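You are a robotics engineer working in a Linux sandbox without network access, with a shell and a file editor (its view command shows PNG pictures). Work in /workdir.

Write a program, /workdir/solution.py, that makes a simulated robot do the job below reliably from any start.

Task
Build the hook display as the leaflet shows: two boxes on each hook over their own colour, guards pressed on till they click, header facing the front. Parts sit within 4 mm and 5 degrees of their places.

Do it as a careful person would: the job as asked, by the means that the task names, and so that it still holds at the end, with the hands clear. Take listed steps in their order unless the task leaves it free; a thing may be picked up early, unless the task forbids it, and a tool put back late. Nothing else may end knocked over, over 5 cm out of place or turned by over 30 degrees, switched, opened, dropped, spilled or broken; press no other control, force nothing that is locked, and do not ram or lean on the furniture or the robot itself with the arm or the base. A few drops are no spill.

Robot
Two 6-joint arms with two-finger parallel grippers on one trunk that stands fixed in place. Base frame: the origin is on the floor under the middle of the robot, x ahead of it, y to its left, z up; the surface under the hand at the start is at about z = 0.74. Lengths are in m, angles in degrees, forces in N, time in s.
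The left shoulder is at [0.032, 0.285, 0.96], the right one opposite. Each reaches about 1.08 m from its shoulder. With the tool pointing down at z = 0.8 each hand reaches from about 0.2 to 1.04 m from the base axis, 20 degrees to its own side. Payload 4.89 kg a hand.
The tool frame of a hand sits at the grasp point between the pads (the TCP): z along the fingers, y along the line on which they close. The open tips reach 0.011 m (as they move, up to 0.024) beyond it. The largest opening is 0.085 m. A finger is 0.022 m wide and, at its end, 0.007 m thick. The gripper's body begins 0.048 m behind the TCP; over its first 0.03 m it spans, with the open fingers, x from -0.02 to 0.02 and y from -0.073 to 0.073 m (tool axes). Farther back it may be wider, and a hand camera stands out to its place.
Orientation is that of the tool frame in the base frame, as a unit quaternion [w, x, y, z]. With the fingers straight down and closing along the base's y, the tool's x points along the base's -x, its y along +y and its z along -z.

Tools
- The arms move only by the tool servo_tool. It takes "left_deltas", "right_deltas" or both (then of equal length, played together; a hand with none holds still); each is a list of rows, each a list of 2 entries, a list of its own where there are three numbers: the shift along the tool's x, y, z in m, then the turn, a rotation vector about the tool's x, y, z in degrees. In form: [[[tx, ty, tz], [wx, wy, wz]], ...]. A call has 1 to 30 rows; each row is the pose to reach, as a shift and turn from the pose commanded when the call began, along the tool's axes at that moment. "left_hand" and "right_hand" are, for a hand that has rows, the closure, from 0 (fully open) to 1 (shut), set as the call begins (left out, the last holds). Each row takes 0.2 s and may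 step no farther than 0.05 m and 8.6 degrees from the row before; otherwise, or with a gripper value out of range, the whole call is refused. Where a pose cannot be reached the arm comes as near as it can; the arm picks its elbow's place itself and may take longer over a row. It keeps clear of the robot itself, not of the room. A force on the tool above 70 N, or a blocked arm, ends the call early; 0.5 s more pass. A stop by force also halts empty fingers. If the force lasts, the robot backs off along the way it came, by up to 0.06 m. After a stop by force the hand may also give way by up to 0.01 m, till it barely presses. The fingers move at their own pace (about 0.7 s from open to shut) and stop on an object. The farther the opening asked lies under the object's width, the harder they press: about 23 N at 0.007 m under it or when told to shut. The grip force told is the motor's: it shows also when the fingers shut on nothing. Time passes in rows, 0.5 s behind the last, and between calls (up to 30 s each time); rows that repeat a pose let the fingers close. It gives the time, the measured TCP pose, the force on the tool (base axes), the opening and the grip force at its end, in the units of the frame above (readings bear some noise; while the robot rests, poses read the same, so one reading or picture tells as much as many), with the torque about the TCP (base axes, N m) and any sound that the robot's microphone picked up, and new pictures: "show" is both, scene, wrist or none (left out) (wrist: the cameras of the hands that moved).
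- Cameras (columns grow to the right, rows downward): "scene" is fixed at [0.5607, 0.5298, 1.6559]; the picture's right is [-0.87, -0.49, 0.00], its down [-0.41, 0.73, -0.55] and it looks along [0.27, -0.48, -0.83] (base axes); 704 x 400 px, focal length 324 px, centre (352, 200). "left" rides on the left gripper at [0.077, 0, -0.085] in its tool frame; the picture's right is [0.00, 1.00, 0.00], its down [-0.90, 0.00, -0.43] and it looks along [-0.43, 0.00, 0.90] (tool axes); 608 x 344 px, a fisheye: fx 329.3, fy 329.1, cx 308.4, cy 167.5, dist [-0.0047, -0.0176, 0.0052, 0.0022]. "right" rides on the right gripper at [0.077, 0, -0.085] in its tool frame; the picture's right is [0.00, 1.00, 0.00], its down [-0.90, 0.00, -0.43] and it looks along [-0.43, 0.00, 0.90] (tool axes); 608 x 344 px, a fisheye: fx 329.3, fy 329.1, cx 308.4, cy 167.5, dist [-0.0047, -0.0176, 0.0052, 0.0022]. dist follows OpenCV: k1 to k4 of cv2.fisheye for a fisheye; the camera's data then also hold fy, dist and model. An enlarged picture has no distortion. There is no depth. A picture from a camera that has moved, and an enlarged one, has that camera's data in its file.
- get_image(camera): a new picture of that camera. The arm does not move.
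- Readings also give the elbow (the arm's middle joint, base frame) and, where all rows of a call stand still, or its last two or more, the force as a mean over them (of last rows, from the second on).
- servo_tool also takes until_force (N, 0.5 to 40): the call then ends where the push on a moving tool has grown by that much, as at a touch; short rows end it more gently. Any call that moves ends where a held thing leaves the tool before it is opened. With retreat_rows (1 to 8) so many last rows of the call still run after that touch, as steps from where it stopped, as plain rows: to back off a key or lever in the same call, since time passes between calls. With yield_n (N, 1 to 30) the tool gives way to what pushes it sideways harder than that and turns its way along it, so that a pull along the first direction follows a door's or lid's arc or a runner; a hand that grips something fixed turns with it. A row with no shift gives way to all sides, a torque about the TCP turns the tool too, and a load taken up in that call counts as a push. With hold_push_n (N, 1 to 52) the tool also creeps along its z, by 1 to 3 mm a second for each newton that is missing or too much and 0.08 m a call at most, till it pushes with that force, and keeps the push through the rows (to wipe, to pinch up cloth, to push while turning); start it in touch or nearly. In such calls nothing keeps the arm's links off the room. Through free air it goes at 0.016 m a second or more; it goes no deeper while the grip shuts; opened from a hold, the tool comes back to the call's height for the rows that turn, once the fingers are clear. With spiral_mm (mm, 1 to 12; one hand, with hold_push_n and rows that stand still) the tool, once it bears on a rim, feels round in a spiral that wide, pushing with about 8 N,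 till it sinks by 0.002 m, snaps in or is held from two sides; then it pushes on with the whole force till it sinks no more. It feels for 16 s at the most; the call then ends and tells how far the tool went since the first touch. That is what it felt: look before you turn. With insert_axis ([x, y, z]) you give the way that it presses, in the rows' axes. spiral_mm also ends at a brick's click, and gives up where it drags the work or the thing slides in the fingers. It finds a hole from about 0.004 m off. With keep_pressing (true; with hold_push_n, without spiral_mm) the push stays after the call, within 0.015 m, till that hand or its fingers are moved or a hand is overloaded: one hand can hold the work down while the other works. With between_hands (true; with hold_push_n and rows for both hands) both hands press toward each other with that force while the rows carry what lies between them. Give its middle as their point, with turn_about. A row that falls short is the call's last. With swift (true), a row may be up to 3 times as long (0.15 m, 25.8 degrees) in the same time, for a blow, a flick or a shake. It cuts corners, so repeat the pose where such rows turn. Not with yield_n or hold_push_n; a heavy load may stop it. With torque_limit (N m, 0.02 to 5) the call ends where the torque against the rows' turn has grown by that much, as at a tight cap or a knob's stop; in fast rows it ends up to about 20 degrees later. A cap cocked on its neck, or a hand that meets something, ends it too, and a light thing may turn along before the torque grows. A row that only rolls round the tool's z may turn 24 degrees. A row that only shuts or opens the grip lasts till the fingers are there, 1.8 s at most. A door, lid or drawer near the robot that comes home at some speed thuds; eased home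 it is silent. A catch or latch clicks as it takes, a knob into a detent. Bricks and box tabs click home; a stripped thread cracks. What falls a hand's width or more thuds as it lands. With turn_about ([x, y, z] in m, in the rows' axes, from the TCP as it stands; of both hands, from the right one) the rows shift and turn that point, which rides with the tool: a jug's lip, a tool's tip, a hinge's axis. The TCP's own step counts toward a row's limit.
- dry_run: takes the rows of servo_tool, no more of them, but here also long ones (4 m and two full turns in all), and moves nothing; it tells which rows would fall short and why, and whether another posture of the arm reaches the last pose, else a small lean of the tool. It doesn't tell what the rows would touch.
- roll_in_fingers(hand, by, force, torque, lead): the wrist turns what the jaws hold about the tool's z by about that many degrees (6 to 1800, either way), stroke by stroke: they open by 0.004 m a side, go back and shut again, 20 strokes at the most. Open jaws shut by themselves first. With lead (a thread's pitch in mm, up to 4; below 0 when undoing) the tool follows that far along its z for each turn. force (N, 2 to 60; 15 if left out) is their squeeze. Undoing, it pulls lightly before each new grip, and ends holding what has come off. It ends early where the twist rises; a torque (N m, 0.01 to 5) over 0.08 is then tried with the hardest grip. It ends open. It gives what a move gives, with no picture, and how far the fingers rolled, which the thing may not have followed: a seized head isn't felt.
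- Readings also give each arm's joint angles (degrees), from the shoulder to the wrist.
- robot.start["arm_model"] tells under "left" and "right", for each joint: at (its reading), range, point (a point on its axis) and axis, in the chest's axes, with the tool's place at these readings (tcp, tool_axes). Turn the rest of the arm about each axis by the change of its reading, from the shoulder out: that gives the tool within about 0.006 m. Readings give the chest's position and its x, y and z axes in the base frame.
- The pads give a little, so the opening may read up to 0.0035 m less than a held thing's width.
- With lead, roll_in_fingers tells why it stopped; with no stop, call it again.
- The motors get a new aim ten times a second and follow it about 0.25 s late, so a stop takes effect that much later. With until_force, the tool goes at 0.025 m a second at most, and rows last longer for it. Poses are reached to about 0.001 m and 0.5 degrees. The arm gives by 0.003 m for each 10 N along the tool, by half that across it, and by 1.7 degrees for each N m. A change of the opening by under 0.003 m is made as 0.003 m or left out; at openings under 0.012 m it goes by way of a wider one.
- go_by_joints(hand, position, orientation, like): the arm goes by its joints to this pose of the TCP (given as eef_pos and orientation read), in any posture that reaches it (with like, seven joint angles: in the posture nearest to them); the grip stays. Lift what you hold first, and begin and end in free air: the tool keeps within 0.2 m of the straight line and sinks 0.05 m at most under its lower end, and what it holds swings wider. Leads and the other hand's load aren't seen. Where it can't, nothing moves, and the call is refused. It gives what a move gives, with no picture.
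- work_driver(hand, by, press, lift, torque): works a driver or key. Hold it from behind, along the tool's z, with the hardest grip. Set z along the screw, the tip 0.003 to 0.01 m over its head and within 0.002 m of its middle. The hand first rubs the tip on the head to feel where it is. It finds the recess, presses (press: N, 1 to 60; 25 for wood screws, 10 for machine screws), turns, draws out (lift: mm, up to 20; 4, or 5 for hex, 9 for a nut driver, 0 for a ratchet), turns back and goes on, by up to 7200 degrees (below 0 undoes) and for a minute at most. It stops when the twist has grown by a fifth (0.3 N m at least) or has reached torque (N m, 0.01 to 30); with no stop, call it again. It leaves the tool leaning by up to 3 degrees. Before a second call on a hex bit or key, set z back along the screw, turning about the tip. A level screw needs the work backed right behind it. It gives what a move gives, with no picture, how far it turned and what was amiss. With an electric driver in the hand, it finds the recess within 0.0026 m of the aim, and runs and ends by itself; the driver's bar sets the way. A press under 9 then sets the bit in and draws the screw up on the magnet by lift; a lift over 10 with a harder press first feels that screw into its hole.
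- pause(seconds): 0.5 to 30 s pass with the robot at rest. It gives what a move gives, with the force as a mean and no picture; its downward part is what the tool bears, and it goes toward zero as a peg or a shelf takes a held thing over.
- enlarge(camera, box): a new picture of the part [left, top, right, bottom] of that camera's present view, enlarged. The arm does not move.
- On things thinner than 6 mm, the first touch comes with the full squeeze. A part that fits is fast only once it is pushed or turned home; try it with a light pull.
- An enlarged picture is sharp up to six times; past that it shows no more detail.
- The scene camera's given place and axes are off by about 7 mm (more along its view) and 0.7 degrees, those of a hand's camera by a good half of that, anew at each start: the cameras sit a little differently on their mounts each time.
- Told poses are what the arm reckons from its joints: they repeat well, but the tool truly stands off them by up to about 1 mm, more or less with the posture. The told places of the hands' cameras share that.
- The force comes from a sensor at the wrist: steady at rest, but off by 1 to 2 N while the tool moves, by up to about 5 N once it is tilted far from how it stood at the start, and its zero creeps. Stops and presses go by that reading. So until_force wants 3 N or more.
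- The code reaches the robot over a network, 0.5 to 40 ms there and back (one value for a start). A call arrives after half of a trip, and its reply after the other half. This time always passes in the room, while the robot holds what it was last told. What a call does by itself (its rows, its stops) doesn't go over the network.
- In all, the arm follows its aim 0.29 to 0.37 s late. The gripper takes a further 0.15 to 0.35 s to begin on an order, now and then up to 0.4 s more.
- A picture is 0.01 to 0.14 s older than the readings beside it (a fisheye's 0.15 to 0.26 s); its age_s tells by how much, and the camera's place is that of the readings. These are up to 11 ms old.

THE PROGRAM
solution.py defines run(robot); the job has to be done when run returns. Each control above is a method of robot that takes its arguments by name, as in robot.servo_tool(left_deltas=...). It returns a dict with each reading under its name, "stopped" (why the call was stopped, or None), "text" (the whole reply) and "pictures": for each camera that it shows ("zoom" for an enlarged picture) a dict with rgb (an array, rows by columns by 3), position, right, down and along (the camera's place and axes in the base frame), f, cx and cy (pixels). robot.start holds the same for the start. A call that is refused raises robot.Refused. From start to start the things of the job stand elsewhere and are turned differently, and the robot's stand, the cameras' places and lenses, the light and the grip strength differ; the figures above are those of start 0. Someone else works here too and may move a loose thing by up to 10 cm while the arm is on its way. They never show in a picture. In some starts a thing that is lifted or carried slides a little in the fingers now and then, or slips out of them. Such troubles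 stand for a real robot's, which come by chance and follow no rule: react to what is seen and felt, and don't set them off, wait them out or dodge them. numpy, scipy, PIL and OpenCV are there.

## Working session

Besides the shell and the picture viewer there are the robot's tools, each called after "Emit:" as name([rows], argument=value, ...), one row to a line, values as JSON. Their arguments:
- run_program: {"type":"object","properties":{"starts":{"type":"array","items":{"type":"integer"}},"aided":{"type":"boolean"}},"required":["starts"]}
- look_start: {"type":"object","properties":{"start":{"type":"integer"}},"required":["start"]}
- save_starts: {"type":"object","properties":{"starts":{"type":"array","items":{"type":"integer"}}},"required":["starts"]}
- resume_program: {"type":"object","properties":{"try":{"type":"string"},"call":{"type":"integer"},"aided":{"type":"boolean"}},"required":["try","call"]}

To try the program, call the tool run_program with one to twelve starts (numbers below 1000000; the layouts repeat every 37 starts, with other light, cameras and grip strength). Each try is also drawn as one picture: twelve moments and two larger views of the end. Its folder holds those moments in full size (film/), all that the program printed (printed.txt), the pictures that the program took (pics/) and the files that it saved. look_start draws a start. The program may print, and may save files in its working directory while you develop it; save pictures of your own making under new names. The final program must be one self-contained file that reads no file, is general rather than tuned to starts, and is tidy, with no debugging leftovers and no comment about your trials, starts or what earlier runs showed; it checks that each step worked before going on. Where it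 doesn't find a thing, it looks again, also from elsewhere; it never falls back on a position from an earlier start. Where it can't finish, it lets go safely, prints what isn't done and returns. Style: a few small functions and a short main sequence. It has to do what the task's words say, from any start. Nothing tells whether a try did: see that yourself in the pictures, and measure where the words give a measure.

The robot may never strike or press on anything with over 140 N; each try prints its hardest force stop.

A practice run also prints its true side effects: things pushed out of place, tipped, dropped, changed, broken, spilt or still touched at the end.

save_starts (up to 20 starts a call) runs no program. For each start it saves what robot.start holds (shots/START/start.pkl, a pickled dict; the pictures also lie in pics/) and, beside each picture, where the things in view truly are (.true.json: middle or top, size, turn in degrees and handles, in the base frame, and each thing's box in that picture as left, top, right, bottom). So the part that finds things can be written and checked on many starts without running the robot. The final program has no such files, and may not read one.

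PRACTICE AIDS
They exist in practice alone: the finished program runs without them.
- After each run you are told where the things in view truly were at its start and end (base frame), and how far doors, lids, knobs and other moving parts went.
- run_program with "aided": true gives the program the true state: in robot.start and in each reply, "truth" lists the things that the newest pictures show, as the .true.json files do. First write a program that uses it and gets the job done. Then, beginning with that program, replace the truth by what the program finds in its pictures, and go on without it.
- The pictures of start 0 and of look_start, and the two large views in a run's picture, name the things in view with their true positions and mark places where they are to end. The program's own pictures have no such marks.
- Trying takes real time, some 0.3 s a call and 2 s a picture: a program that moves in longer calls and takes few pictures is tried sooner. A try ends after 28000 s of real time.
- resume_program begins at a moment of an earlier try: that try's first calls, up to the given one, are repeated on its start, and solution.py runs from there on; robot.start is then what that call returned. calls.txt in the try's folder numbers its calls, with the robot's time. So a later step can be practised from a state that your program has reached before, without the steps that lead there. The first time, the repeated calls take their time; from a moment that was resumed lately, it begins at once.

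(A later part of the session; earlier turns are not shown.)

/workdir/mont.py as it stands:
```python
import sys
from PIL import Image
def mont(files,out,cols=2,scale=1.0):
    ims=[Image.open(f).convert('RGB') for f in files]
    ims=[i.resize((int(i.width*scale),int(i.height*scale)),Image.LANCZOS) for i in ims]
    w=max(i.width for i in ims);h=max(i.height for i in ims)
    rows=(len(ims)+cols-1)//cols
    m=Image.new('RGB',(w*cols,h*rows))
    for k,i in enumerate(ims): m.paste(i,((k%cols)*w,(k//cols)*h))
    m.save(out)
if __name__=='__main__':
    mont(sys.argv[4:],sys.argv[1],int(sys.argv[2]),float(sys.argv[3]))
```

View /workdir/v/a.png

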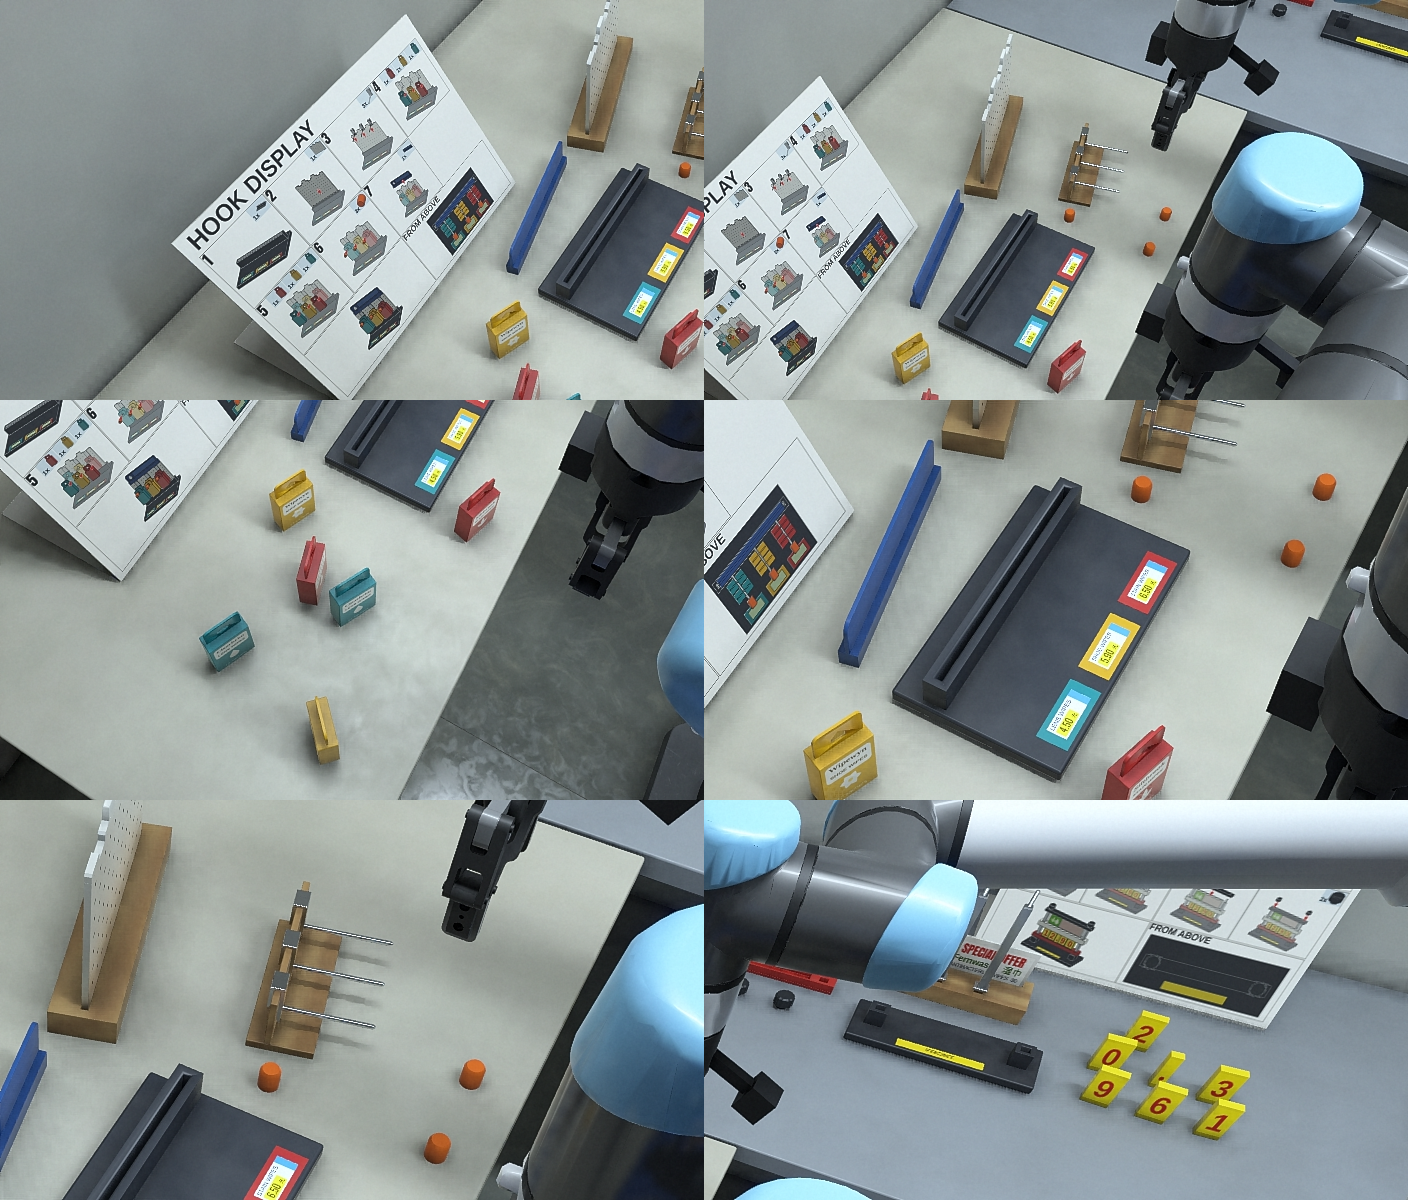

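View /workdir/v/b.png

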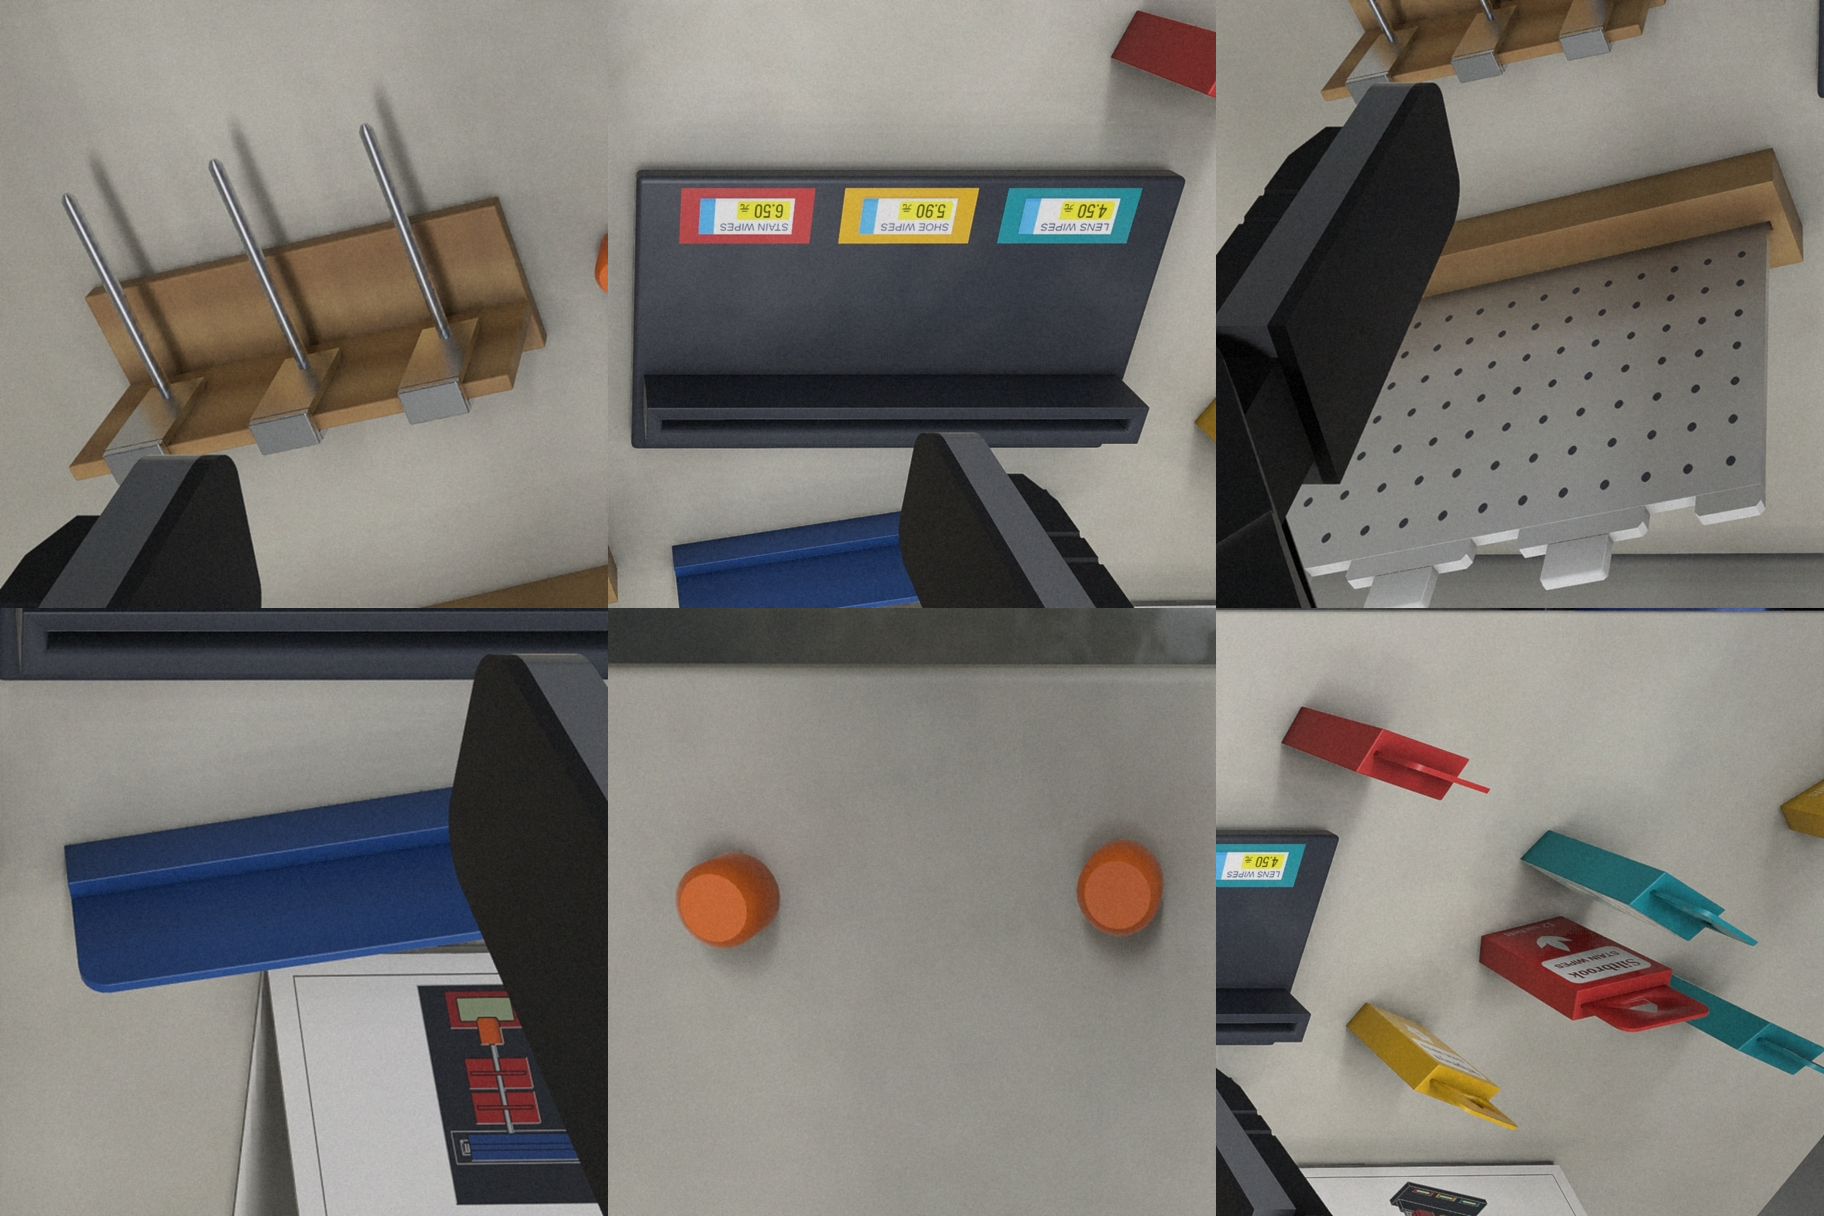

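```bash
cd /workdir; python3 mont.py v/a.png 3 0.9 $(for i in 0 1 2 3 4 5 6 7 8 9 10 11; do echo shots/$i/pics/000_scene.png; done); python3 - <<'EOF'
import json,pickle
for s in range(20):
    t=json.load(open(f'shots/{s}/pics/000_scene.true.json'))['things']
    st=pickle.load(open(f'shots/{s}/start.pkl','rb'))
    print(s, 'L',st['left_eef_pos'],'R',st['right_eef_pos'],'chest',st['chest position'],st['chest axes'][0], 'cam',[round(x,3) for x in st['pictures']['scene']['position']], st['pictures']['scene']['f'])
    for x in t: print('    ',x['name'],x['centre'],x['size'],x['yaw'],x['tilt']) if s<6 else None
EOF
```

```text
0 L [0.5284, 0.1869, 1.0683] R [0.6628, -0.195, 1.0434] chest [0.0, 0.0002, 0.9602] [1.0, 0.0, 0.0] cam [np.float64(0.561), np.float64(0.53), np.float64(1.656)] 324.2
     peg panel [0.981, -0.313, 0.835] [0.228, 0.006, 0.179] -74.0 0
     header sign [0.943, -0.042, 0.768] [0.22, 0.018, 0.056] 101.0 0
     display hook [0.772, -0.291, 0.779] [0.02, 0.039, 0.091] -76.0 91
     lens wipes box [0.739, 0.234, 0.787] [0.05, 0.022, 0.094] -117.0 0
     lens wipes box [0.835, 0.348, 0.787] [0.05, 0.022, 0.094] -113.0 0
     display hook [0.784, -0.339, 0.779] [0.02, 0.039, 0.091] -76.0 91
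     shoe wipes box [0.693, 0.377, 0.787] [0.05, 0.022, 0.094] -45.0 0
     shoe wipes box [0.866, 0.162, 0.787] [0.05, 0.022, 0.094] -113.0 0
     display hook [0.796, -0.388, 0.779] [0.02, 0.039, 0.091] -76.0 91
     stain wipes box [0.662, 0.063, 0.787] [0.05, 0.022, 0.094] -107.0 0
     stain wipes box [0.796, 0.231, 0.787] [0.05, 0.022, 0.094] -73.0 0
     tip guard [0.639, -0.223, 0.75] [0.018, 0.018, 0.02] -139.0 0
     tip guard [0.786, -0.225, 0.75] [0.018, 0.018, 0.02] -112.0 0
     tip guard [0.642, -0.31, 0.75] [0.018, 0.018, 0.02] -122.0 0
     display foot [0.795, -0.05, 0.763] [0.256, 0.156, 0.046] -90.0 0
     hook rest [0.811, -0.333, 0.768] [0.15, 0.058, 0.056] -76.0 0
1 L [0.5144, 0.2217, 1.0714] R [0.62, -0.3347, 1.0019] chest [-0.0002, -0.0, 0.96] [1.0, 0.0, 0.0] cam [np.float64(0.306), np.float64(0.528), np.float64(1.909)] 540.6
     peg panel [1.012, -0.428, 0.835] [0.228, 0.006, 0.179] -103.0 0
     header sign [1.042, 0.027, 0.768] [0.22, 0.018, 0.056] -66.0 0
     display hook [0.878, -0.357, 0.779] [0.02, 0.039, 0.091] -90.0 91
     lens wipes box [0.726, 0.152, 0.787] [0.05, 0.022, 0.094] -90.0 0
     lens wipes box [0.797, 0.193, 0.787] [0.05, 0.022, 0.094] -78.0 0
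     display hook [0.878, -0.407, 0.779] [0.02, 0.039, 0.091] -90.0 91
     shoe wipes box [0.875, 0.315, 0.787] [0.05, 0.022, 0.094] -94.0 0
     shoe wipes box [0.904, 0.082, 0.787] [0.05, 0.022, 0.094] -118.0 0
     display hook [0.878, -0.457, 0.779] [0.02, 0.039, 0.091] -90.0 91
     stain wipes box [0.74, 0.079, 0.787] [0.05, 0.022, 0.094] -101.0 0
     stain wipes box [0.945, 0.191, 0.787] [0.05, 0.022, 0.094] -119.0 0
     tip guard [0.685, -0.274, 0.75] [0.018, 0.018, 0.02] -61.0 0
     tip guard [0.731, -0.288, 0.75] [0.018, 0.018, 0.02] 106.0 0
     tip guard [0.784, -0.332, 0.75] [0.018, 0.018, 0.02] -80.0 0
     hook rest [0.906, -0.407, 0.768] [0.15, 0.058, 0.056] -90.0 0
     display foot [0.845, -0.1, 0.763] [0.256, 0.156, 0.046] -90.0 0
2 L [0.6019, 0.1938, 1.0621] R [0.5967, -0.367, 1.0325] chest [0.0001, 0.0, 0.9601] [1.0, 0.0, 0.0] cam [np.float64(0.51), np.float64(-0.215), np.float64(1.806)] 462.0
     peg panel [1.02, -0.343, 0.835] [0.228, 0.006, 0.179] -82.0 0
     header sign [0.963, 0.113, 0.768] [0.22, 0.018, 0.056] 87.0 0
     display hook [0.883, -0.275, 0.779] [0.02, 0.039, 0.091] -112.0 91
     lens wipes box [0.656, 0.148, 0.787] [0.05, 0.022, 0.094] -100.0 0
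     lens wipes box [0.885, 0.252, 0.787] [0.05, 0.022, 0.094] -116.0 0
     display hook [0.865, -0.321, 0.779] [0.02, 0.039, 0.091] -112.0 91
     shoe wipes box [0.702, 0.268, 0.787] [0.05, 0.022, 0.094] -14.0 0
     shoe wipes box [0.886, 0.106, 0.787] [0.05, 0.022, 0.094] 36.0 0
     display hook [0.846, -0.368, 0.779] [0.02, 0.039, 0.091] -112.0 91
     stain wipes box [0.646, -0.026, 0.787] [0.05, 0.022, 0.094] -86.0 0
     stain wipes box [0.721, 0.134, 0.787] [0.05, 0.022, 0.094] -97.0 0
     tip guard [0.651, -0.233, 0.75] [0.018, 0.018, 0.02] -83.0 0
     tip guard [0.8, -0.424, 0.75] [0.018, 0.018, 0.02] 116.0 0
     tip guard [0.716, -0.368, 0.75] [0.018, 0.018, 0.02] -66.0 0
     hook rest [0.89, -0.331, 0.768] [0.15, 0.058, 0.056] -112.0 0
     display foot [0.795, -0.1, 0.763] [0.256, 0.156, 0.046] -90.0 0
3 L [0.5699, 0.3347, 1.0656] R [0.6224, -0.2482, 1.0685] chest [-0.0001, 0.0, 0.96] [1.0, 0.0, 0.0] cam [np.float64(0.563), np.float64(-0.036), np.float64(1.886)] 500.5
     peg panel [1.006, -0.336, 0.835] [0.228, 0.006, 0.179] -64.0 0
     header sign [0.948, 0.099, 0.768] [0.22, 0.018, 0.056] -97.0 0
     display hook [0.776, -0.278, 0.779] [0.02, 0.039, 0.091] -66.0 91
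     lens wipes box [0.66, 0.263, 0.787] [0.05, 0.022, 0.094] -111.0 0
     lens wipes box [0.811, 0.332, 0.787] [0.05, 0.022, 0.094] -101.0 0
     display hook [0.796, -0.324, 0.779] [0.02, 0.039, 0.091] -66.0 91
     shoe wipes box [0.659, 0.353, 0.787] [0.05, 0.022, 0.094] 162.0 0
     shoe wipes box [0.778, 0.177, 0.787] [0.05, 0.022, 0.094] -109.0 0
     display hook [0.816, -0.369, 0.779] [0.02, 0.039, 0.091] -66.0 91
     stain wipes box [0.852, 0.145, 0.787] [0.05, 0.022, 0.094] -98.0 0
     stain wipes box [0.703, 0.174, 0.787] [0.05, 0.022, 0.094] 34.0 0
     tip guard [0.676, -0.175, 0.75] [0.018, 0.018, 0.02] -69.0 0
     tip guard [0.635, -0.208, 0.75] [0.018, 0.018, 0.02] -64.0 0
     tip guard [0.675, -0.336, 0.75] [0.018, 0.018, 0.02] -144.0 0
     hook rest [0.822, -0.312, 0.768] [0.15, 0.058, 0.056] -66.0 0
     display foot [0.795, -0.05, 0.763] [0.256, 0.156, 0.046] -90.0 0
4 L [0.6031, 0.2643, 1.0502] R [0.6362, -0.247, 1.0146] chest [0.0, 0.0, 0.9601] [1.0, 0.0, 0.0] cam [np.float64(0.513), np.float64(-0.944), np.float64(1.866)] 549.5
     peg panel [1.052, -0.441, 0.835] [0.228, 0.006, 0.179] -93.0 0
     header sign [1.059, 0.107, 0.768] [0.22, 0.018, 0.056] -101.0 0
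     display hook [0.923, -0.28, 0.779] [0.02, 0.039, 0.091] -89.0 91
     lens wipes box [0.839, 0.209, 0.787] [0.05, 0.022, 0.094] 11.0 0
     lens wipes box [0.943, 0.293, 0.787] [0.05, 0.022, 0.094] -64.0 0
     display hook [0.923, -0.33, 0.779] [0.02, 0.039, 0.091] -89.0 91
     shoe wipes box [0.833, 0.292, 0.787] [0.05, 0.022, 0.094] -91.0 0
     shoe wipes box [0.96, 0.12, 0.787] [0.05, 0.022, 0.094] -104.0 0
     display hook [0.924, -0.38, 0.779] [0.02, 0.039, 0.091] -89.0 91
     stain wipes box [0.814, 0.081, 0.787] [0.05, 0.022, 0.094] -88.0 0
     stain wipes box [0.931, 0.198, 0.787] [0.05, 0.022, 0.094] -100.0 0
     tip guard [0.751, -0.219, 0.75] [0.018, 0.018, 0.02] -87.0 0
     tip guard [0.819, -0.34, 0.75] [0.018, 0.018, 0.02] -110.0 0
     tip guard [0.742, -0.413, 0.75] [0.018, 0.018, 0.02] 69.0 0
     display foot [0.895, -0.1, 0.763] [0.256, 0.156, 0.046] -90.0 0
     hook rest [0.951, -0.329, 0.768] [0.15, 0.058, 0.056] -89.0 0
5 L [0.6639, 0.2959, 1.0904] R [0.628, -0.2773, 1.0718] chest [0.0001, 0.0002, 0.9601] [1.0, 0.0, 0.0] cam [np.float64(0.471), np.float64(0.019), np.float64(1.771)] 400.5
     peg panel [0.994, -0.21, 0.835] [0.228, 0.006, 0.179] -101.0 0
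     header sign [0.922, 0.211, 0.768] [0.22, 0.018, 0.056] -58.0 0
     display hook [0.8, -0.244, 0.779] [0.02, 0.039, 0.091] -90.0 91
     lens wipes box [0.691, 0.261, 0.787] [0.05, 0.022, 0.094] -87.0 0
     lens wipes box [0.777, 0.339, 0.787] [0.05, 0.022, 0.094] -155.0 0
     display hook [0.8, -0.294, 0.779] [0.02, 0.039, 0.091] -90.0 91
     shoe wipes box [0.746, 0.217, 0.787] [0.05, 0.022, 0.094] -56.0 0
     shoe wipes box [0.775, 0.123, 0.787] [0.05, 0.022, 0.094] -91.0 0
     display hook [0.8, -0.344, 0.779] [0.02, 0.039, 0.091] -90.0 91
     stain wipes box [0.707, 0.143, 0.787] [0.05, 0.022, 0.094] 177.0 0
     stain wipes box [0.822, 0.259, 0.787] [0.05, 0.022, 0.094] -70.0 0
     tip guard [0.683, -0.222, 0.75] [0.018, 0.018, 0.02] 144.0 0
     tip guard [0.721, -0.27, 0.75] [0.018, 0.018, 0.02] -96.0 0
     tip guard [0.784, -0.431, 0.75] [0.018, 0.018, 0.02] -86.0 0
     hook rest [0.828, -0.294, 0.768] [0.15, 0.058, 0.056] -90.0 0
     display foot [0.795, -0.05, 0.763] [0.256, 0.156, 0.046] -90.0 0
6 L [0.6068, 0.3388, 1.011] R [0.5677, -0.2272, 1.0103] chest [0.0001, -0.0001, 0.9601] [1.0, 0.0, 0.0] cam [np.float64(0.599), np.float64(-0.68), np.float64(1.448)] 444.2
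7 L [0.5307, 0.182, 1.0934] R [0.5992, -0.2439, 1.0825] chest [0.0001, -0.0, 0.96] [1.0, 0.0, 0.0] cam [np.float64(0.429), np.float64(0.039), np.float64(1.805)] 404.6
8 L [0.5287, 0.1859, 1.0667] R [0.5922, -0.346, 1.0] chest [0.0, -0.0001, 0.96] [1.0, 0.0, 0.0] cam [np.float64(0.56), np.float64(-0.746), np.float64(1.627)] 394.2
9 L [0.5926, 0.29, 1.0066] R [0.3938, -0.6151, 1.0114] chest [-0.0001, -0.0001, 0.9599] [1.0, 0.0, 0.0] cam [np.float64(0.558), np.float64(-0.788), np.float64(1.724)] 535.7
10 L [0.6411, 0.2362, 1.0475] R [0.6762, -0.3119, 0.998] chest [0.0001, 0.0001, 0.96] [1.0, 0.0, 0.0] cam [np.float64(0.692), np.float64(-0.2), np.float64(1.849)] 412.7
11 L [0.6254, 0.3189, 1.0397] R [0.5487, -0.1134, 1.0092] chest [-0.0, 0.0, 0.9601] [1.0, 0.0, 0.0] cam [np.float64(0.443), np.float64(-0.659), np.float64(1.446)] 463.3
12 L [0.5628, 0.1911, 1.0776] R [0.5538, -0.2294, 1.0039] chest [0.0001, 0.0002, 0.9599] [1.0, 0.0, 0.0] cam [np.float64(0.656), np.float64(-0.734), np.float64(1.526)] 386.7
13 L [0.5407, 0.1494, 1.0088] R [0.5489, -0.2324, 1.0341] chest [0.0001, 0.0001, 0.9599] [1.0, 0.0, 0.0] cam [np.float64(0.567), np.float64(0.648), np.float64(1.948)] 530.6
14 L [0.6443, 0.159, 1.0161] R [0.6401, -0.2889, 1.0434] chest [0.0, -0.0001, 0.9601] [1.0, 0.0, 0.0] cam [np.float64(0.55), np.float64(-0.56), np.float64(1.683)] 466.7
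15 L [0.6277, 0.1994, 1.0424] R [0.6121, -0.2816, 1.0078] chest [-0.0, -0.0, 0.9601] [1.0, 0.0, 0.0] cam [np.float64(0.538), np.float64(-0.598), np.float64(1.663)] 469.1
16 L [0.3955, 0.5972, 0.9951] R [0.6487, -0.3665, 1.0972] chest [0.0001, 0.0002, 0.9598] [1.0, 0.0, 0.0] cam [np.float64(0.652), np.float64(-0.958), np.float64(1.324)] 549.0
17 L [0.6116, 0.2586, 1.0725] R [0.6226, -0.2828, 1.0309] chest [0.0001, 0.0, 0.9601] [1.0, 0.0, 0.0] cam [np.float64(0.664), np.float64(-0.644), np.float64(1.576)] 423.2
18 L [0.5662, 0.2429, 1.0736] R [0.6102, -0.2537, 1.0691] chest [0.0, -0.0001, 0.9599] [1.0, 0.0, 0.0] cam [np.float64(0.525), np.float64(-0.742), np.float64(1.467)] 434.3
19 L [0.5326, 0.1744, 1.079] R [0.6758, -0.4101, 1.0155] chest [0.0003, -0.0001, 0.9601] [1.0, 0.0, 0.0] cam [np.float64(0.593), np.float64(-0.233), np.float64(1.823)] 415.4
```

View /workdir/v/a.png

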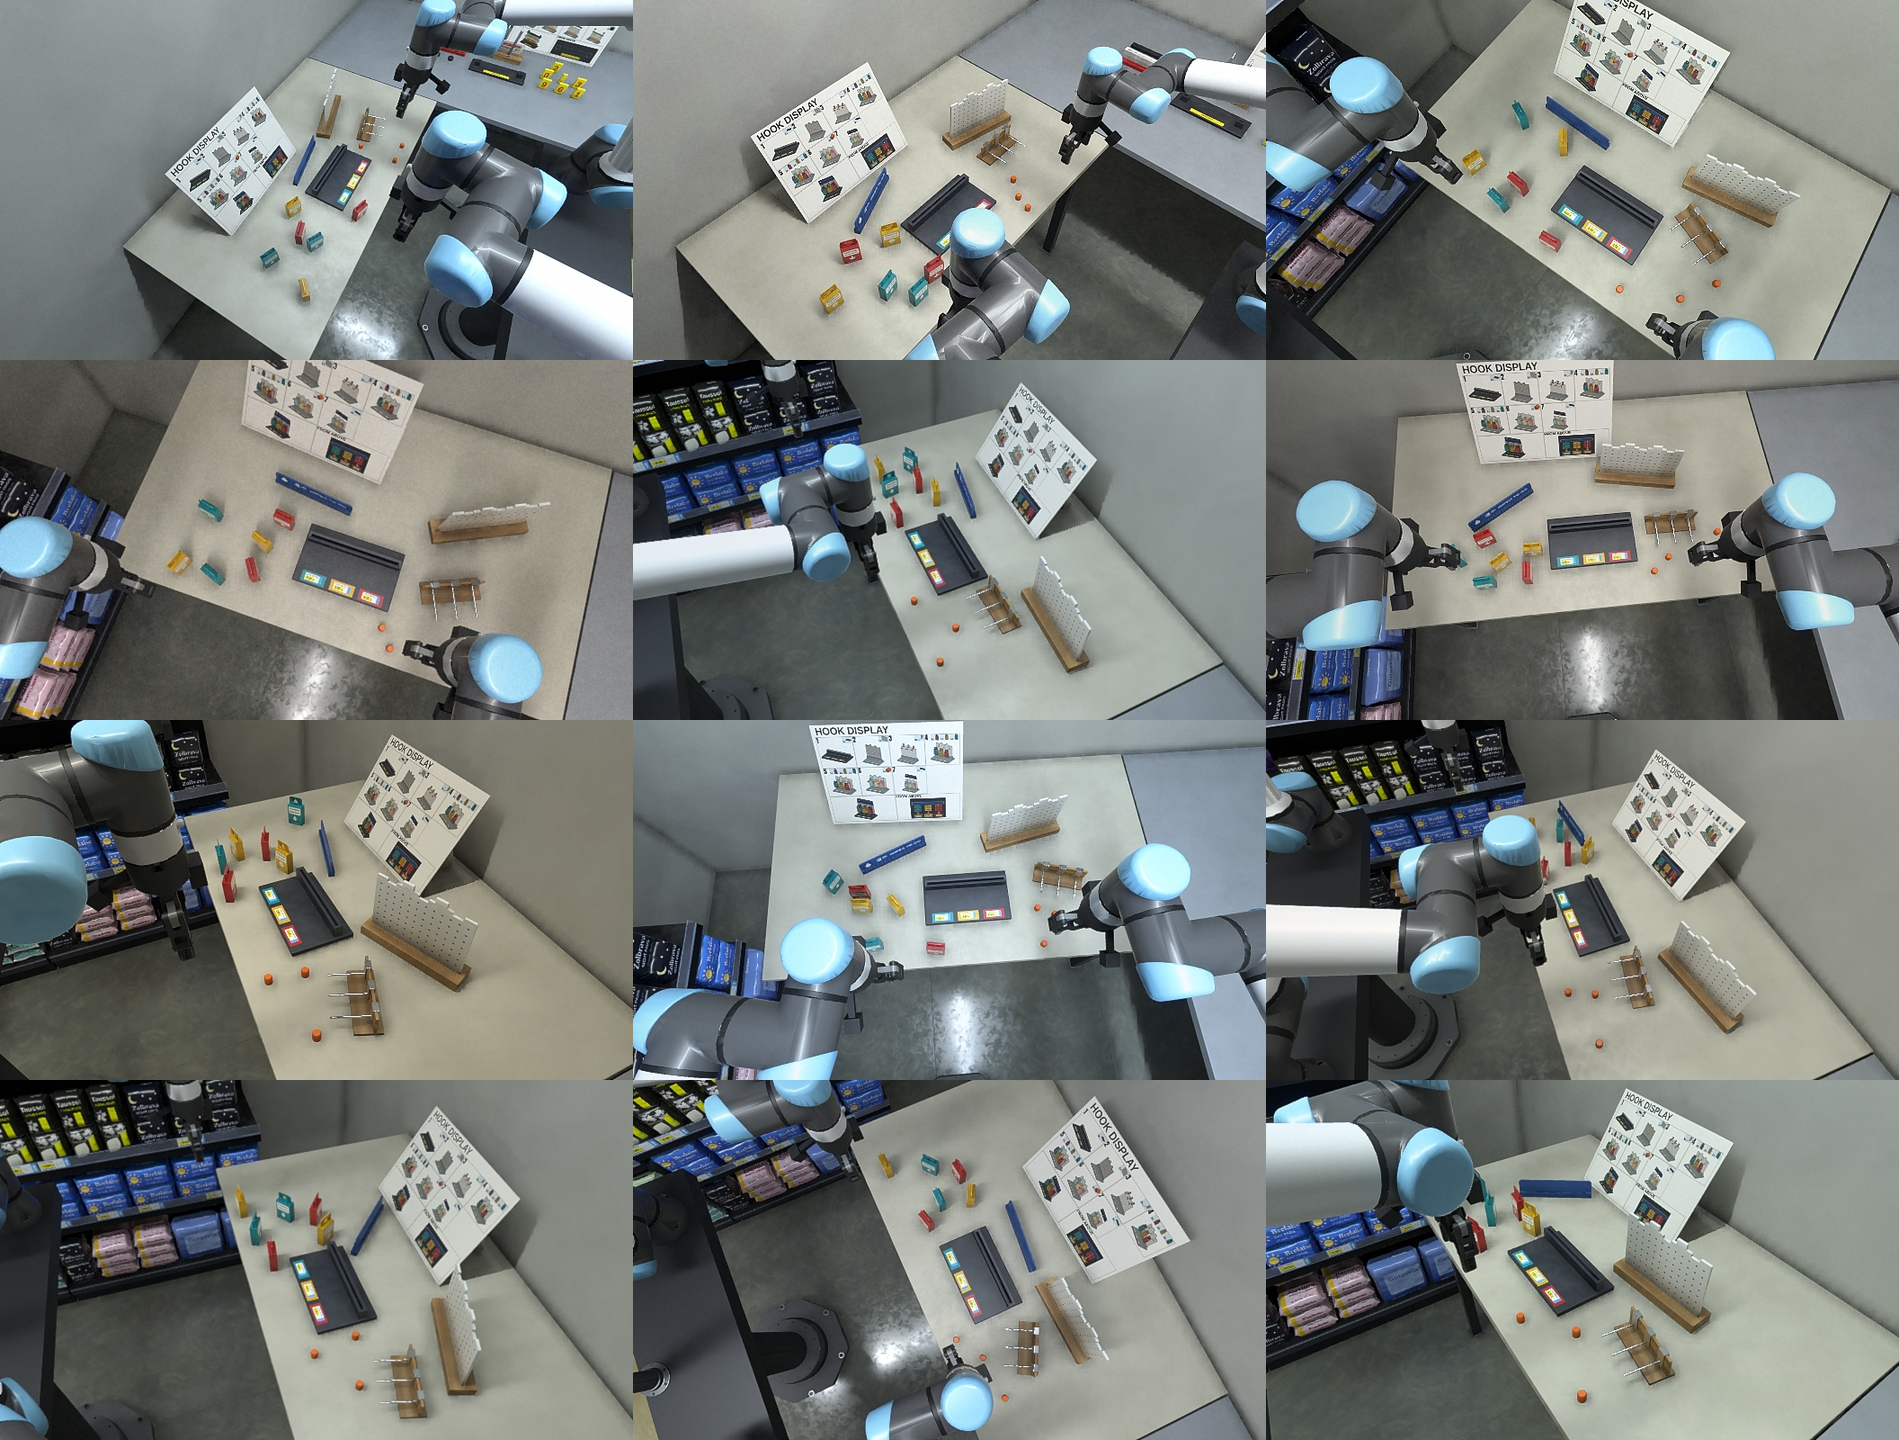

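```bash
cd /workdir; cat > solution.py <<'EOF'
def run(robot):
    for i,b in enumerate([[195,0,375,120],[200,10,290,55],[280,8,370,55],[200,48,290,88],[280,45,370,88],[210,80,290,115],[285,78,365,115],[245,120,335,175],[380,70,490,150]]):
        r=robot.enlarge(camera='scene',box=b)
EOF
python3 - <<'EOF'
import json,pickle
import collections
d=collections.defaultdict(list)
for s in range(20):
    t={}
    for c in ('scene','left','right'):
        for x in json.load(open(f'/workdir/shots/{s}/pics/000_{c}.true.json'))['things']:
            t[(x['name'],tuple(x['centre']))]=x
    f=[x for x in t.values() if x['name']=='display foot'][0]
    print(s,len(t),f['centre'],f['yaw'],end=' | ')
    for n in ('peg panel','header sign','hook rest'):
        for x in t.values():
            if x['name']==n: print(n,x['centre'][:2],x['yaw'],end=' | ')
    print()
    print('      boxes',[(x['name'][:4],x['centre'][0],x['centre'][1],x['yaw']) for x in t.values() if 'box' in x['name']])
    print('      guards',[(x['centre'][0],x['centre'][1]) for x in t.values() if 'guard' in x['name']], set(x['name'] for x in t.values())-{'peg panel','header sign','hook rest','display foot','tip guard','display hook','lens wipes box','shoe wipes box','stain wipes box'})
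EOF
```

```text
0 16 [0.795, -0.05, 0.763] -90.0 | peg panel [0.981, -0.313] -74.0 | header sign [0.943, -0.042] 101.0 | hook rest [0.811, -0.333] -76.0 | 
      boxes [('lens', 0.739, 0.234, -117.0), ('lens', 0.835, 0.348, -113.0), ('shoe', 0.693, 0.377, -45.0), ('shoe', 0.866, 0.162, -113.0), ('stai', 0.662, 0.063, -107.0), ('stai', 0.796, 0.231, -73.0)]
      guards [(0.639, -0.223), (0.786, -0.225), (0.642, -0.31)] set()
1 16 [0.845, -0.1, 0.763] -90.0 | peg panel [1.012, -0.428] -103.0 | header sign [1.042, 0.027] -66.0 | hook rest [0.906, -0.407] -90.0 | 
      boxes [('lens', 0.726, 0.152, -90.0), ('lens', 0.797, 0.193, -78.0), ('shoe', 0.875, 0.315, -94.0), ('shoe', 0.904, 0.082, -118.0), ('stai', 0.74, 0.079, -101.0), ('stai', 0.945, 0.191, -119.0)]
      guards [(0.685, -0.274), (0.731, -0.288), (0.784, -0.332)] set()
2 16 [0.795, -0.1, 0.763] -90.0 | peg panel [1.02, -0.343] -82.0 | header sign [0.963, 0.113] 87.0 | hook rest [0.89, -0.331] -112.0 | 
      boxes [('lens', 0.656, 0.148, -100.0), ('lens', 0.885, 0.252, -116.0), ('shoe', 0.702, 0.268, -14.0), ('shoe', 0.886, 0.106, 36.0), ('stai', 0.646, -0.026, -86.0), ('stai', 0.721, 0.134, -97.0)]
      guards [(0.651, -0.233), (0.8, -0.424), (0.716, -0.368)] set()
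3 16 [0.795, -0.05, 0.763] -90.0 | peg panel [1.006, -0.336] -64.0 | header sign [0.948, 0.099] -97.0 | hook rest [0.822, -0.312] -66.0 | 
      boxes [('lens', 0.66, 0.263, -111.0), ('lens', 0.811, 0.332, -101.0), ('shoe', 0.659, 0.353, 162.0), ('shoe', 0.778, 0.177, -109.0), ('stai', 0.852, 0.145, -98.0), ('stai', 0.703, 0.174, 34.0)]
      guards [(0.676, -0.175), (0.635, -0.208), (0.675, -0.336)] set()
4 16 [0.895, -0.1, 0.763] -90.0 | peg panel [1.052, -0.441] -93.0 | header sign [1.059, 0.107] -101.0 | hook rest [0.951, -0.329] -89.0 | 
      boxes [('lens', 0.839, 0.209, 11.0), ('lens', 0.943, 0.293, -64.0), ('shoe', 0.833, 0.292, -91.0), ('shoe', 0.96, 0.12, -104.0), ('stai', 0.814, 0.081, -88.0), ('stai', 0.931, 0.198, -100.0)]
      guards [(0.751, -0.219), (0.819, -0.34), (0.742, -0.413)] set()
5 16 [0.795, -0.05, 0.763] -90.0 | peg panel [0.994, -0.21] -101.0 | header sign [0.922, 0.211] -58.0 | hook rest [0.828, -0.294] -90.0 | 
      boxes [('lens', 0.691, 0.261, -87.0), ('lens', 0.777, 0.339, -155.0), ('shoe', 0.746, 0.217, -56.0), ('shoe', 0.775, 0.123, -91.0), ('stai', 0.707, 0.143, 177.0), ('stai', 0.822, 0.259, -70.0)]
      guards [(0.683, -0.222), (0.721, -0.27), (0.784, -0.431)] set()
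6 16 [0.845, 0.0, 0.763] -90.0 | peg panel [1.022, -0.222] -66.0 | header sign [1.002, 0.206] 74.0 | hook rest [0.861, -0.293] -111.0 | 
      boxes [('lens', 0.703, 0.256, -95.0), ('lens', 0.985, 0.406, -49.0), ('shoe', 0.757, 0.3, -80.0), ('shoe', 0.863, 0.185, -69.0), ('stai', 0.694, 0.133, -114.0), ('stai', 0.837, 0.267, -111.0)]
      guards [(0.698, -0.169), (0.777, -0.183), (0.741, -0.328)] set()
7 16 [0.795, -0.05, 0.763] -90.0 | peg panel [0.999, -0.243] -78.0 | header sign [0.948, 0.165] -67.0 | hook rest [0.842, -0.341] -106.0 | 
      boxes [('lens', 0.665, 0.229, -82.0), ('lens', 0.864, 0.344, 144.0), ('shoe', 0.784, 0.259, 86.0), ('shoe', 0.777, 0.16, 37.0), ('stai', 0.641, 0.052, -100.0), ('stai', 0.825, 0.264, -90.0)]
      guards [(0.746, -0.26), (0.636, -0.262), (0.723, -0.309)] set()
8 16 [0.795, -0.15, 0.763] -90.0 | peg panel [0.982, -0.465] -77.0 | header sign [0.874, 0.255] -85.0 | hook rest [0.839, -0.393] -101.0 | 
      boxes [('lens', 0.643, 0.059, -65.0), ('lens', 0.819, 0.213, -113.0), ('shoe', 0.73, 0.254, -101.0), ('shoe', 0.874, 0.077, 38.0), ('stai', 0.71, 0.037, -117.0), ('stai', 0.808, 0.092, 71.0)]
      guards [(0.654, -0.366), (0.719, -0.395), (0.683, -0.514)] set()Traceback (most recent call last):
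  File "<stdin>", line 9, in <module>
IndexError: list index out of range
```

Emit:
run_program(starts=[7])

```text
start 7: the program ran to its end; ended at 0 s after 9 calls; force stops 0; side effects: none; picture: runs/003_start7/film.png
truly, at the start (base frame, m): peg panel middle [0.999, -0.243, 0.835], turned -78.0 degrees; header sign middle [0.948, 0.165, 0.768], turned -67.0 degrees; display hook middle [0.829, -0.285, 0.779], turned -106.0 degrees; lens wipes box middle [0.665, 0.229, 0.787], turned -82.0 degrees; lens wipes box middle [0.864, 0.344, 0.787], turned 144.0 degrees; display hook middle [0.815, -0.333, 0.779], turned -106.0 degrees; shoe wipes box middle [0.784, 0.259, 0.787], turned 86.0 degrees; shoe wipes box middle [0.777, 0.16, 0.787], turned 37.0 degrees; display hook middle [0.801, -0.381, 0.779], turned -106.0 degrees; stain wipes box middle [0.641, 0.052, 0.787], turned -100.0 degrees; stain wipes box middle [0.825, 0.264, 0.787], turned -90.0 degrees; tip guard middle [0.746, -0.26, 0.75], turned -125.0 degrees; tip guard middle [0.636, -0.262, 0.75], turned -121.0 degrees; tip guard middle [0.723, -0.309, 0.75], turned -57.0 degrees; hook rest middle [0.842, -0.341, 0.768], turned -106.0 degrees; display foot middle [0.795, -0.05, 0.763], turned -90.0 degrees
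truly, at the end (base frame, m): peg panel middle [0.999, -0.243, 0.835], turned -78.0 degrees; header sign middle [0.948, 0.165, 0.768], turned -67.0 degrees; display hook middle [0.829, -0.285, 0.779], turned -106.0 degrees; lens wipes box middle [0.665, 0.229, 0.787], turned -82.0 degrees; lens wipes box middle [0.864, 0.344, 0.787], turned 144.0 degrees; display hook middle [0.815, -0.333, 0.779], turned -106.0 degrees; shoe wipes box middle [0.784, 0.259, 0.787], turned 86.0 degrees; shoe wipes box middle [0.777, 0.16, 0.787], turned 37.0 degrees; display hook middle [0.801, -0.381, 0.779], turned -106.0 degrees; stain wipes box middle [0.641, 0.052, 0.787], turned -100.0 degrees; stain wipes box middle [0.825, 0.264, 0.787], turned -90.0 degrees; tip guard middle [0.746, -0.26, 0.75], turned -125.0 degrees; tip guard middle [0.636, -0.262, 0.75], turned -121.0 degrees; tip guard middle [0.723, -0.309, 0.75], turned -57.0 degrees; hook rest middle [0.842, -0.341, 0.768], turned -106.0 degrees; display foot middle [0.795, -0.05, 0.763], turned -90.0 degrees
```

```bash
cd /workdir; python3 mont.py v/a.png 2 1.3 runs/003_start7/pics/00[1-8]_zoom.png; python3 - <<'EOF'
import json,pickle
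for s in range(9,20):
    t={}
    for c in ('scene','left','right'):
        for x in json.load(open(f'/workdir/shots/{s}/pics/000_{c}.true.json'))['things']:
            t[(x['name'],tuple(x['centre']))]=x
    print(s,len(t),end=' | ')
    for n in ('display foot','peg panel','header sign','hook rest'):
        for x in t.values():
            if x['name']==n: print(n,x['centre'][:3],x['yaw'],end=' | ')
    print()
    print('      boxes',[(x['name'][:4],x['centre'][0],x['centre'][1],x['yaw']) for x in t.values() if 'box' in x['name']])
    print('      guards',[(x['centre'][0],x['centre'][1]) for x in t.values() if 'guard' in x['name']], set(x['name'] for x in t.values())-{'peg panel','header sign','hook rest','display foot','tip guard','display hook','lens wipes box','shoe wipes box','stain wipes box'})
EOF
```

```text
9 14 | peg panel [1.061, -0.301, 0.835] -108.0 | header sign [1.018, 0.123, 0.768] -133.0 | 
      boxes [('lens', 0.701, 0.185, -114.0), ('lens', 0.804, 0.246, -52.0), ('shoe', 0.685, 0.31, -88.0), ('shoe', 0.887, 0.124, -146.0), ('stai', 0.722, 0.078, -98.0), ('stai', 0.886, 0.211, -126.0)]
      guards [(0.853, -0.21), (0.744, -0.227), (0.815, -0.333)] set()
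10 16 | display foot [0.845, -0.1, 0.763] -90.0 | peg panel [1.012, -0.323, 0.835] -88.0 | header sign [1.003, -0.048, 0.768] 84.0 | hook rest [0.88, -0.352, 0.768] -118.0 | 
      boxes [('lens', 0.825, 0.152, -90.0), ('lens', 0.845, 0.265, -51.0), ('shoe', 0.72, 0.319, -88.0), ('shoe', 0.916, 0.125, -118.0), ('stai', 0.763, 0.107, -76.0), ('stai', 0.916, 0.209, -84.0)]
      guards [(0.7, -0.244), (0.748, -0.321), (0.758, -0.446)] set()
11 16 | display foot [0.795, 0.0, 0.763] -90.0 | peg panel [0.95, -0.194, 0.835] -85.0 | header sign [0.962, 0.297, 0.768] 145.0 | hook rest [0.819, -0.298, 0.768] -100.0 | 
      boxes [('lens', 0.746, 0.282, -119.0), ('lens', 0.765, 0.413, -86.0), ('shoe', 0.671, 0.375, -107.0), ('shoe', 0.816, 0.178, -75.0), ('stai', 0.666, 0.197, -75.0), ('stai', 0.821, 0.263, -97.0)]
      guards [(0.646, -0.088), (0.727, -0.188), (0.655, -0.319)] set()
12 16 | display foot [0.795, -0.05, 0.763] -90.0 | peg panel [1.002, -0.33, 0.835] -87.0 | header sign [0.978, -0.066, 0.768] -89.0 | hook rest [0.832, -0.353, 0.768] -87.0 | 
      boxes [('lens', 0.667, 0.182, -73.0), ('lens', 0.743, 0.242, -58.0), ('shoe', 0.706, 0.372, -54.0), ('shoe', 0.945, 0.09, 2.0), ('stai', 0.675, 0.06, -104.0), ('stai', 0.823, 0.292, -57.0)]
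      guards [(0.722, -0.208), (0.703, -0.32), (0.696, -0.42)] set()
13 15 | display foot [0.795, -0.1, 0.763] -90.0 | peg panel [0.999, -0.323, 0.835] -101.0 | header sign [0.99, 0.016, 0.768] -87.0 | 
      boxes [('lens', 0.65, 0.172, -93.0), ('lens', 0.932, 0.252, -72.0), ('shoe', 0.84, 0.314, 85.0), ('shoe', 0.92, 0.076, 17.0), ('stai', 0.685, 0.024, -95.0), ('stai', 0.854, 0.096, -126.0)]
      guards [(0.699, -0.26), (0.682, -0.319), (0.633, -0.423)] set()
14 16 | display foot [0.845, -0.1, 0.763] -90.0 | peg panel [1.031, -0.394, 0.835] -60.0 | header sign [0.937, 0.242, 0.768] 101.0 | hook rest [0.865, -0.373, 0.768] -78.0 | 
      boxes [('lens', 0.704, 0.201, -106.0), ('lens', 0.81, 0.272, -98.0), ('shoe', 0.809, 0.176, -108.0), ('shoe', 0.926, 0.1, 3.0), ('stai', 0.72, 0.114, -83.0), ('stai', 0.863, 0.131, -109.0)]
      guards [(0.766, -0.275), (0.697, -0.332), (0.698, -0.39)] set()
15 16 | display foot [0.795, -0.05, 0.763] -90.0 | peg panel [0.982, -0.343, 0.835] -80.0 | header sign [0.908, 0.113, 0.768] 179.0 | hook rest [0.833, -0.35, 0.768] -102.0 | 
      boxes [('lens', 0.653, 0.232, -51.0), ('lens', 0.952, 0.238, -74.0), ('shoe', 0.683, 0.336, 41.0), ('shoe', 0.968, 0.048, 104.0), ('stai', 0.655, 0.094, -96.0), ('stai', 0.758, 0.282, -53.0)]
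      guards [(0.631, -0.165), (0.821, -0.241), (0.624, -0.343)] set()
16 16 | peg panel [1.066, -0.376, 0.835] -76.0 | header sign [0.958, -0.204, 0.768] -96.0 | 
      boxes [('lens', 0.83, 0.158, -75.0), ('lens', 0.945, 0.284, 155.0), ('shoe', 0.778, 0.217, -111.0), ('shoe', 0.994, 0.075, -74.0), ('stai', 0.784, 0.085, 47.0), ('stai', 0.921, 0.215, -73.0)]
      guards [(0.704, -0.212), (0.717, -0.274), (0.708, -0.386)] {'night pad pack'}
17 15 | peg panel [1.022, -0.307, 0.835] -94.0 | header sign [0.982, 0.309, 0.768] 103.0 | hook rest [0.909, -0.229, 0.768] -104.0 | 
      boxes [('lens', 0.791, 0.279, 75.0), ('lens', 0.828, 0.416, -76.0), ('shoe', 0.718, 0.283, -123.0), ('shoe', 0.975, 0.162, 28.0), ('stai', 0.88, 0.194, -76.0), ('stai', 0.905, 0.284, -81.0)]
      guards [(0.783, -0.262), (0.775, -0.183), (0.698, -0.347)] set()
18 16 | display foot [0.795, -0.1, 0.763] -90.0 | peg panel [0.959, -0.369, 0.835] -94.0 | header sign [0.961, 0.005, 0.768] -73.0 | hook rest [0.835, -0.396, 0.768] -103.0 | 
      boxes [('lens', 0.769, 0.229, -82.0), ('lens', 0.784, 0.336, -129.0), ('shoe', 0.713, 0.172, -142.0), ('shoe', 0.829, 0.091, -113.0), ('stai', 0.742, 0.087, -76.0), ('stai', 0.847, 0.233, -114.0)]
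      guards [(0.704, -0.317), (0.729, -0.278), (0.648, -0.396)] set()
19 16 | peg panel [0.984, -0.348, 0.835] -70.0 | header sign [0.974, -0.034, 0.768] 73.0 | hook rest [0.804, -0.34, 0.768] -102.0 | 
      boxes [('lens', 0.659, 0.186, -64.0), ('lens', 0.907, 0.183, -144.0), ('shoe', 0.743, 0.201, -61.0), ('shoe', 0.821, 0.117, 72.0), ('stai', 0.63, 0.009, -100.0), ('stai', 0.727, 0.113, -1.0)]
      guards [(0.682, -0.301), (0.625, -0.27), (0.675, -0.456)] {'panel holder'}
```

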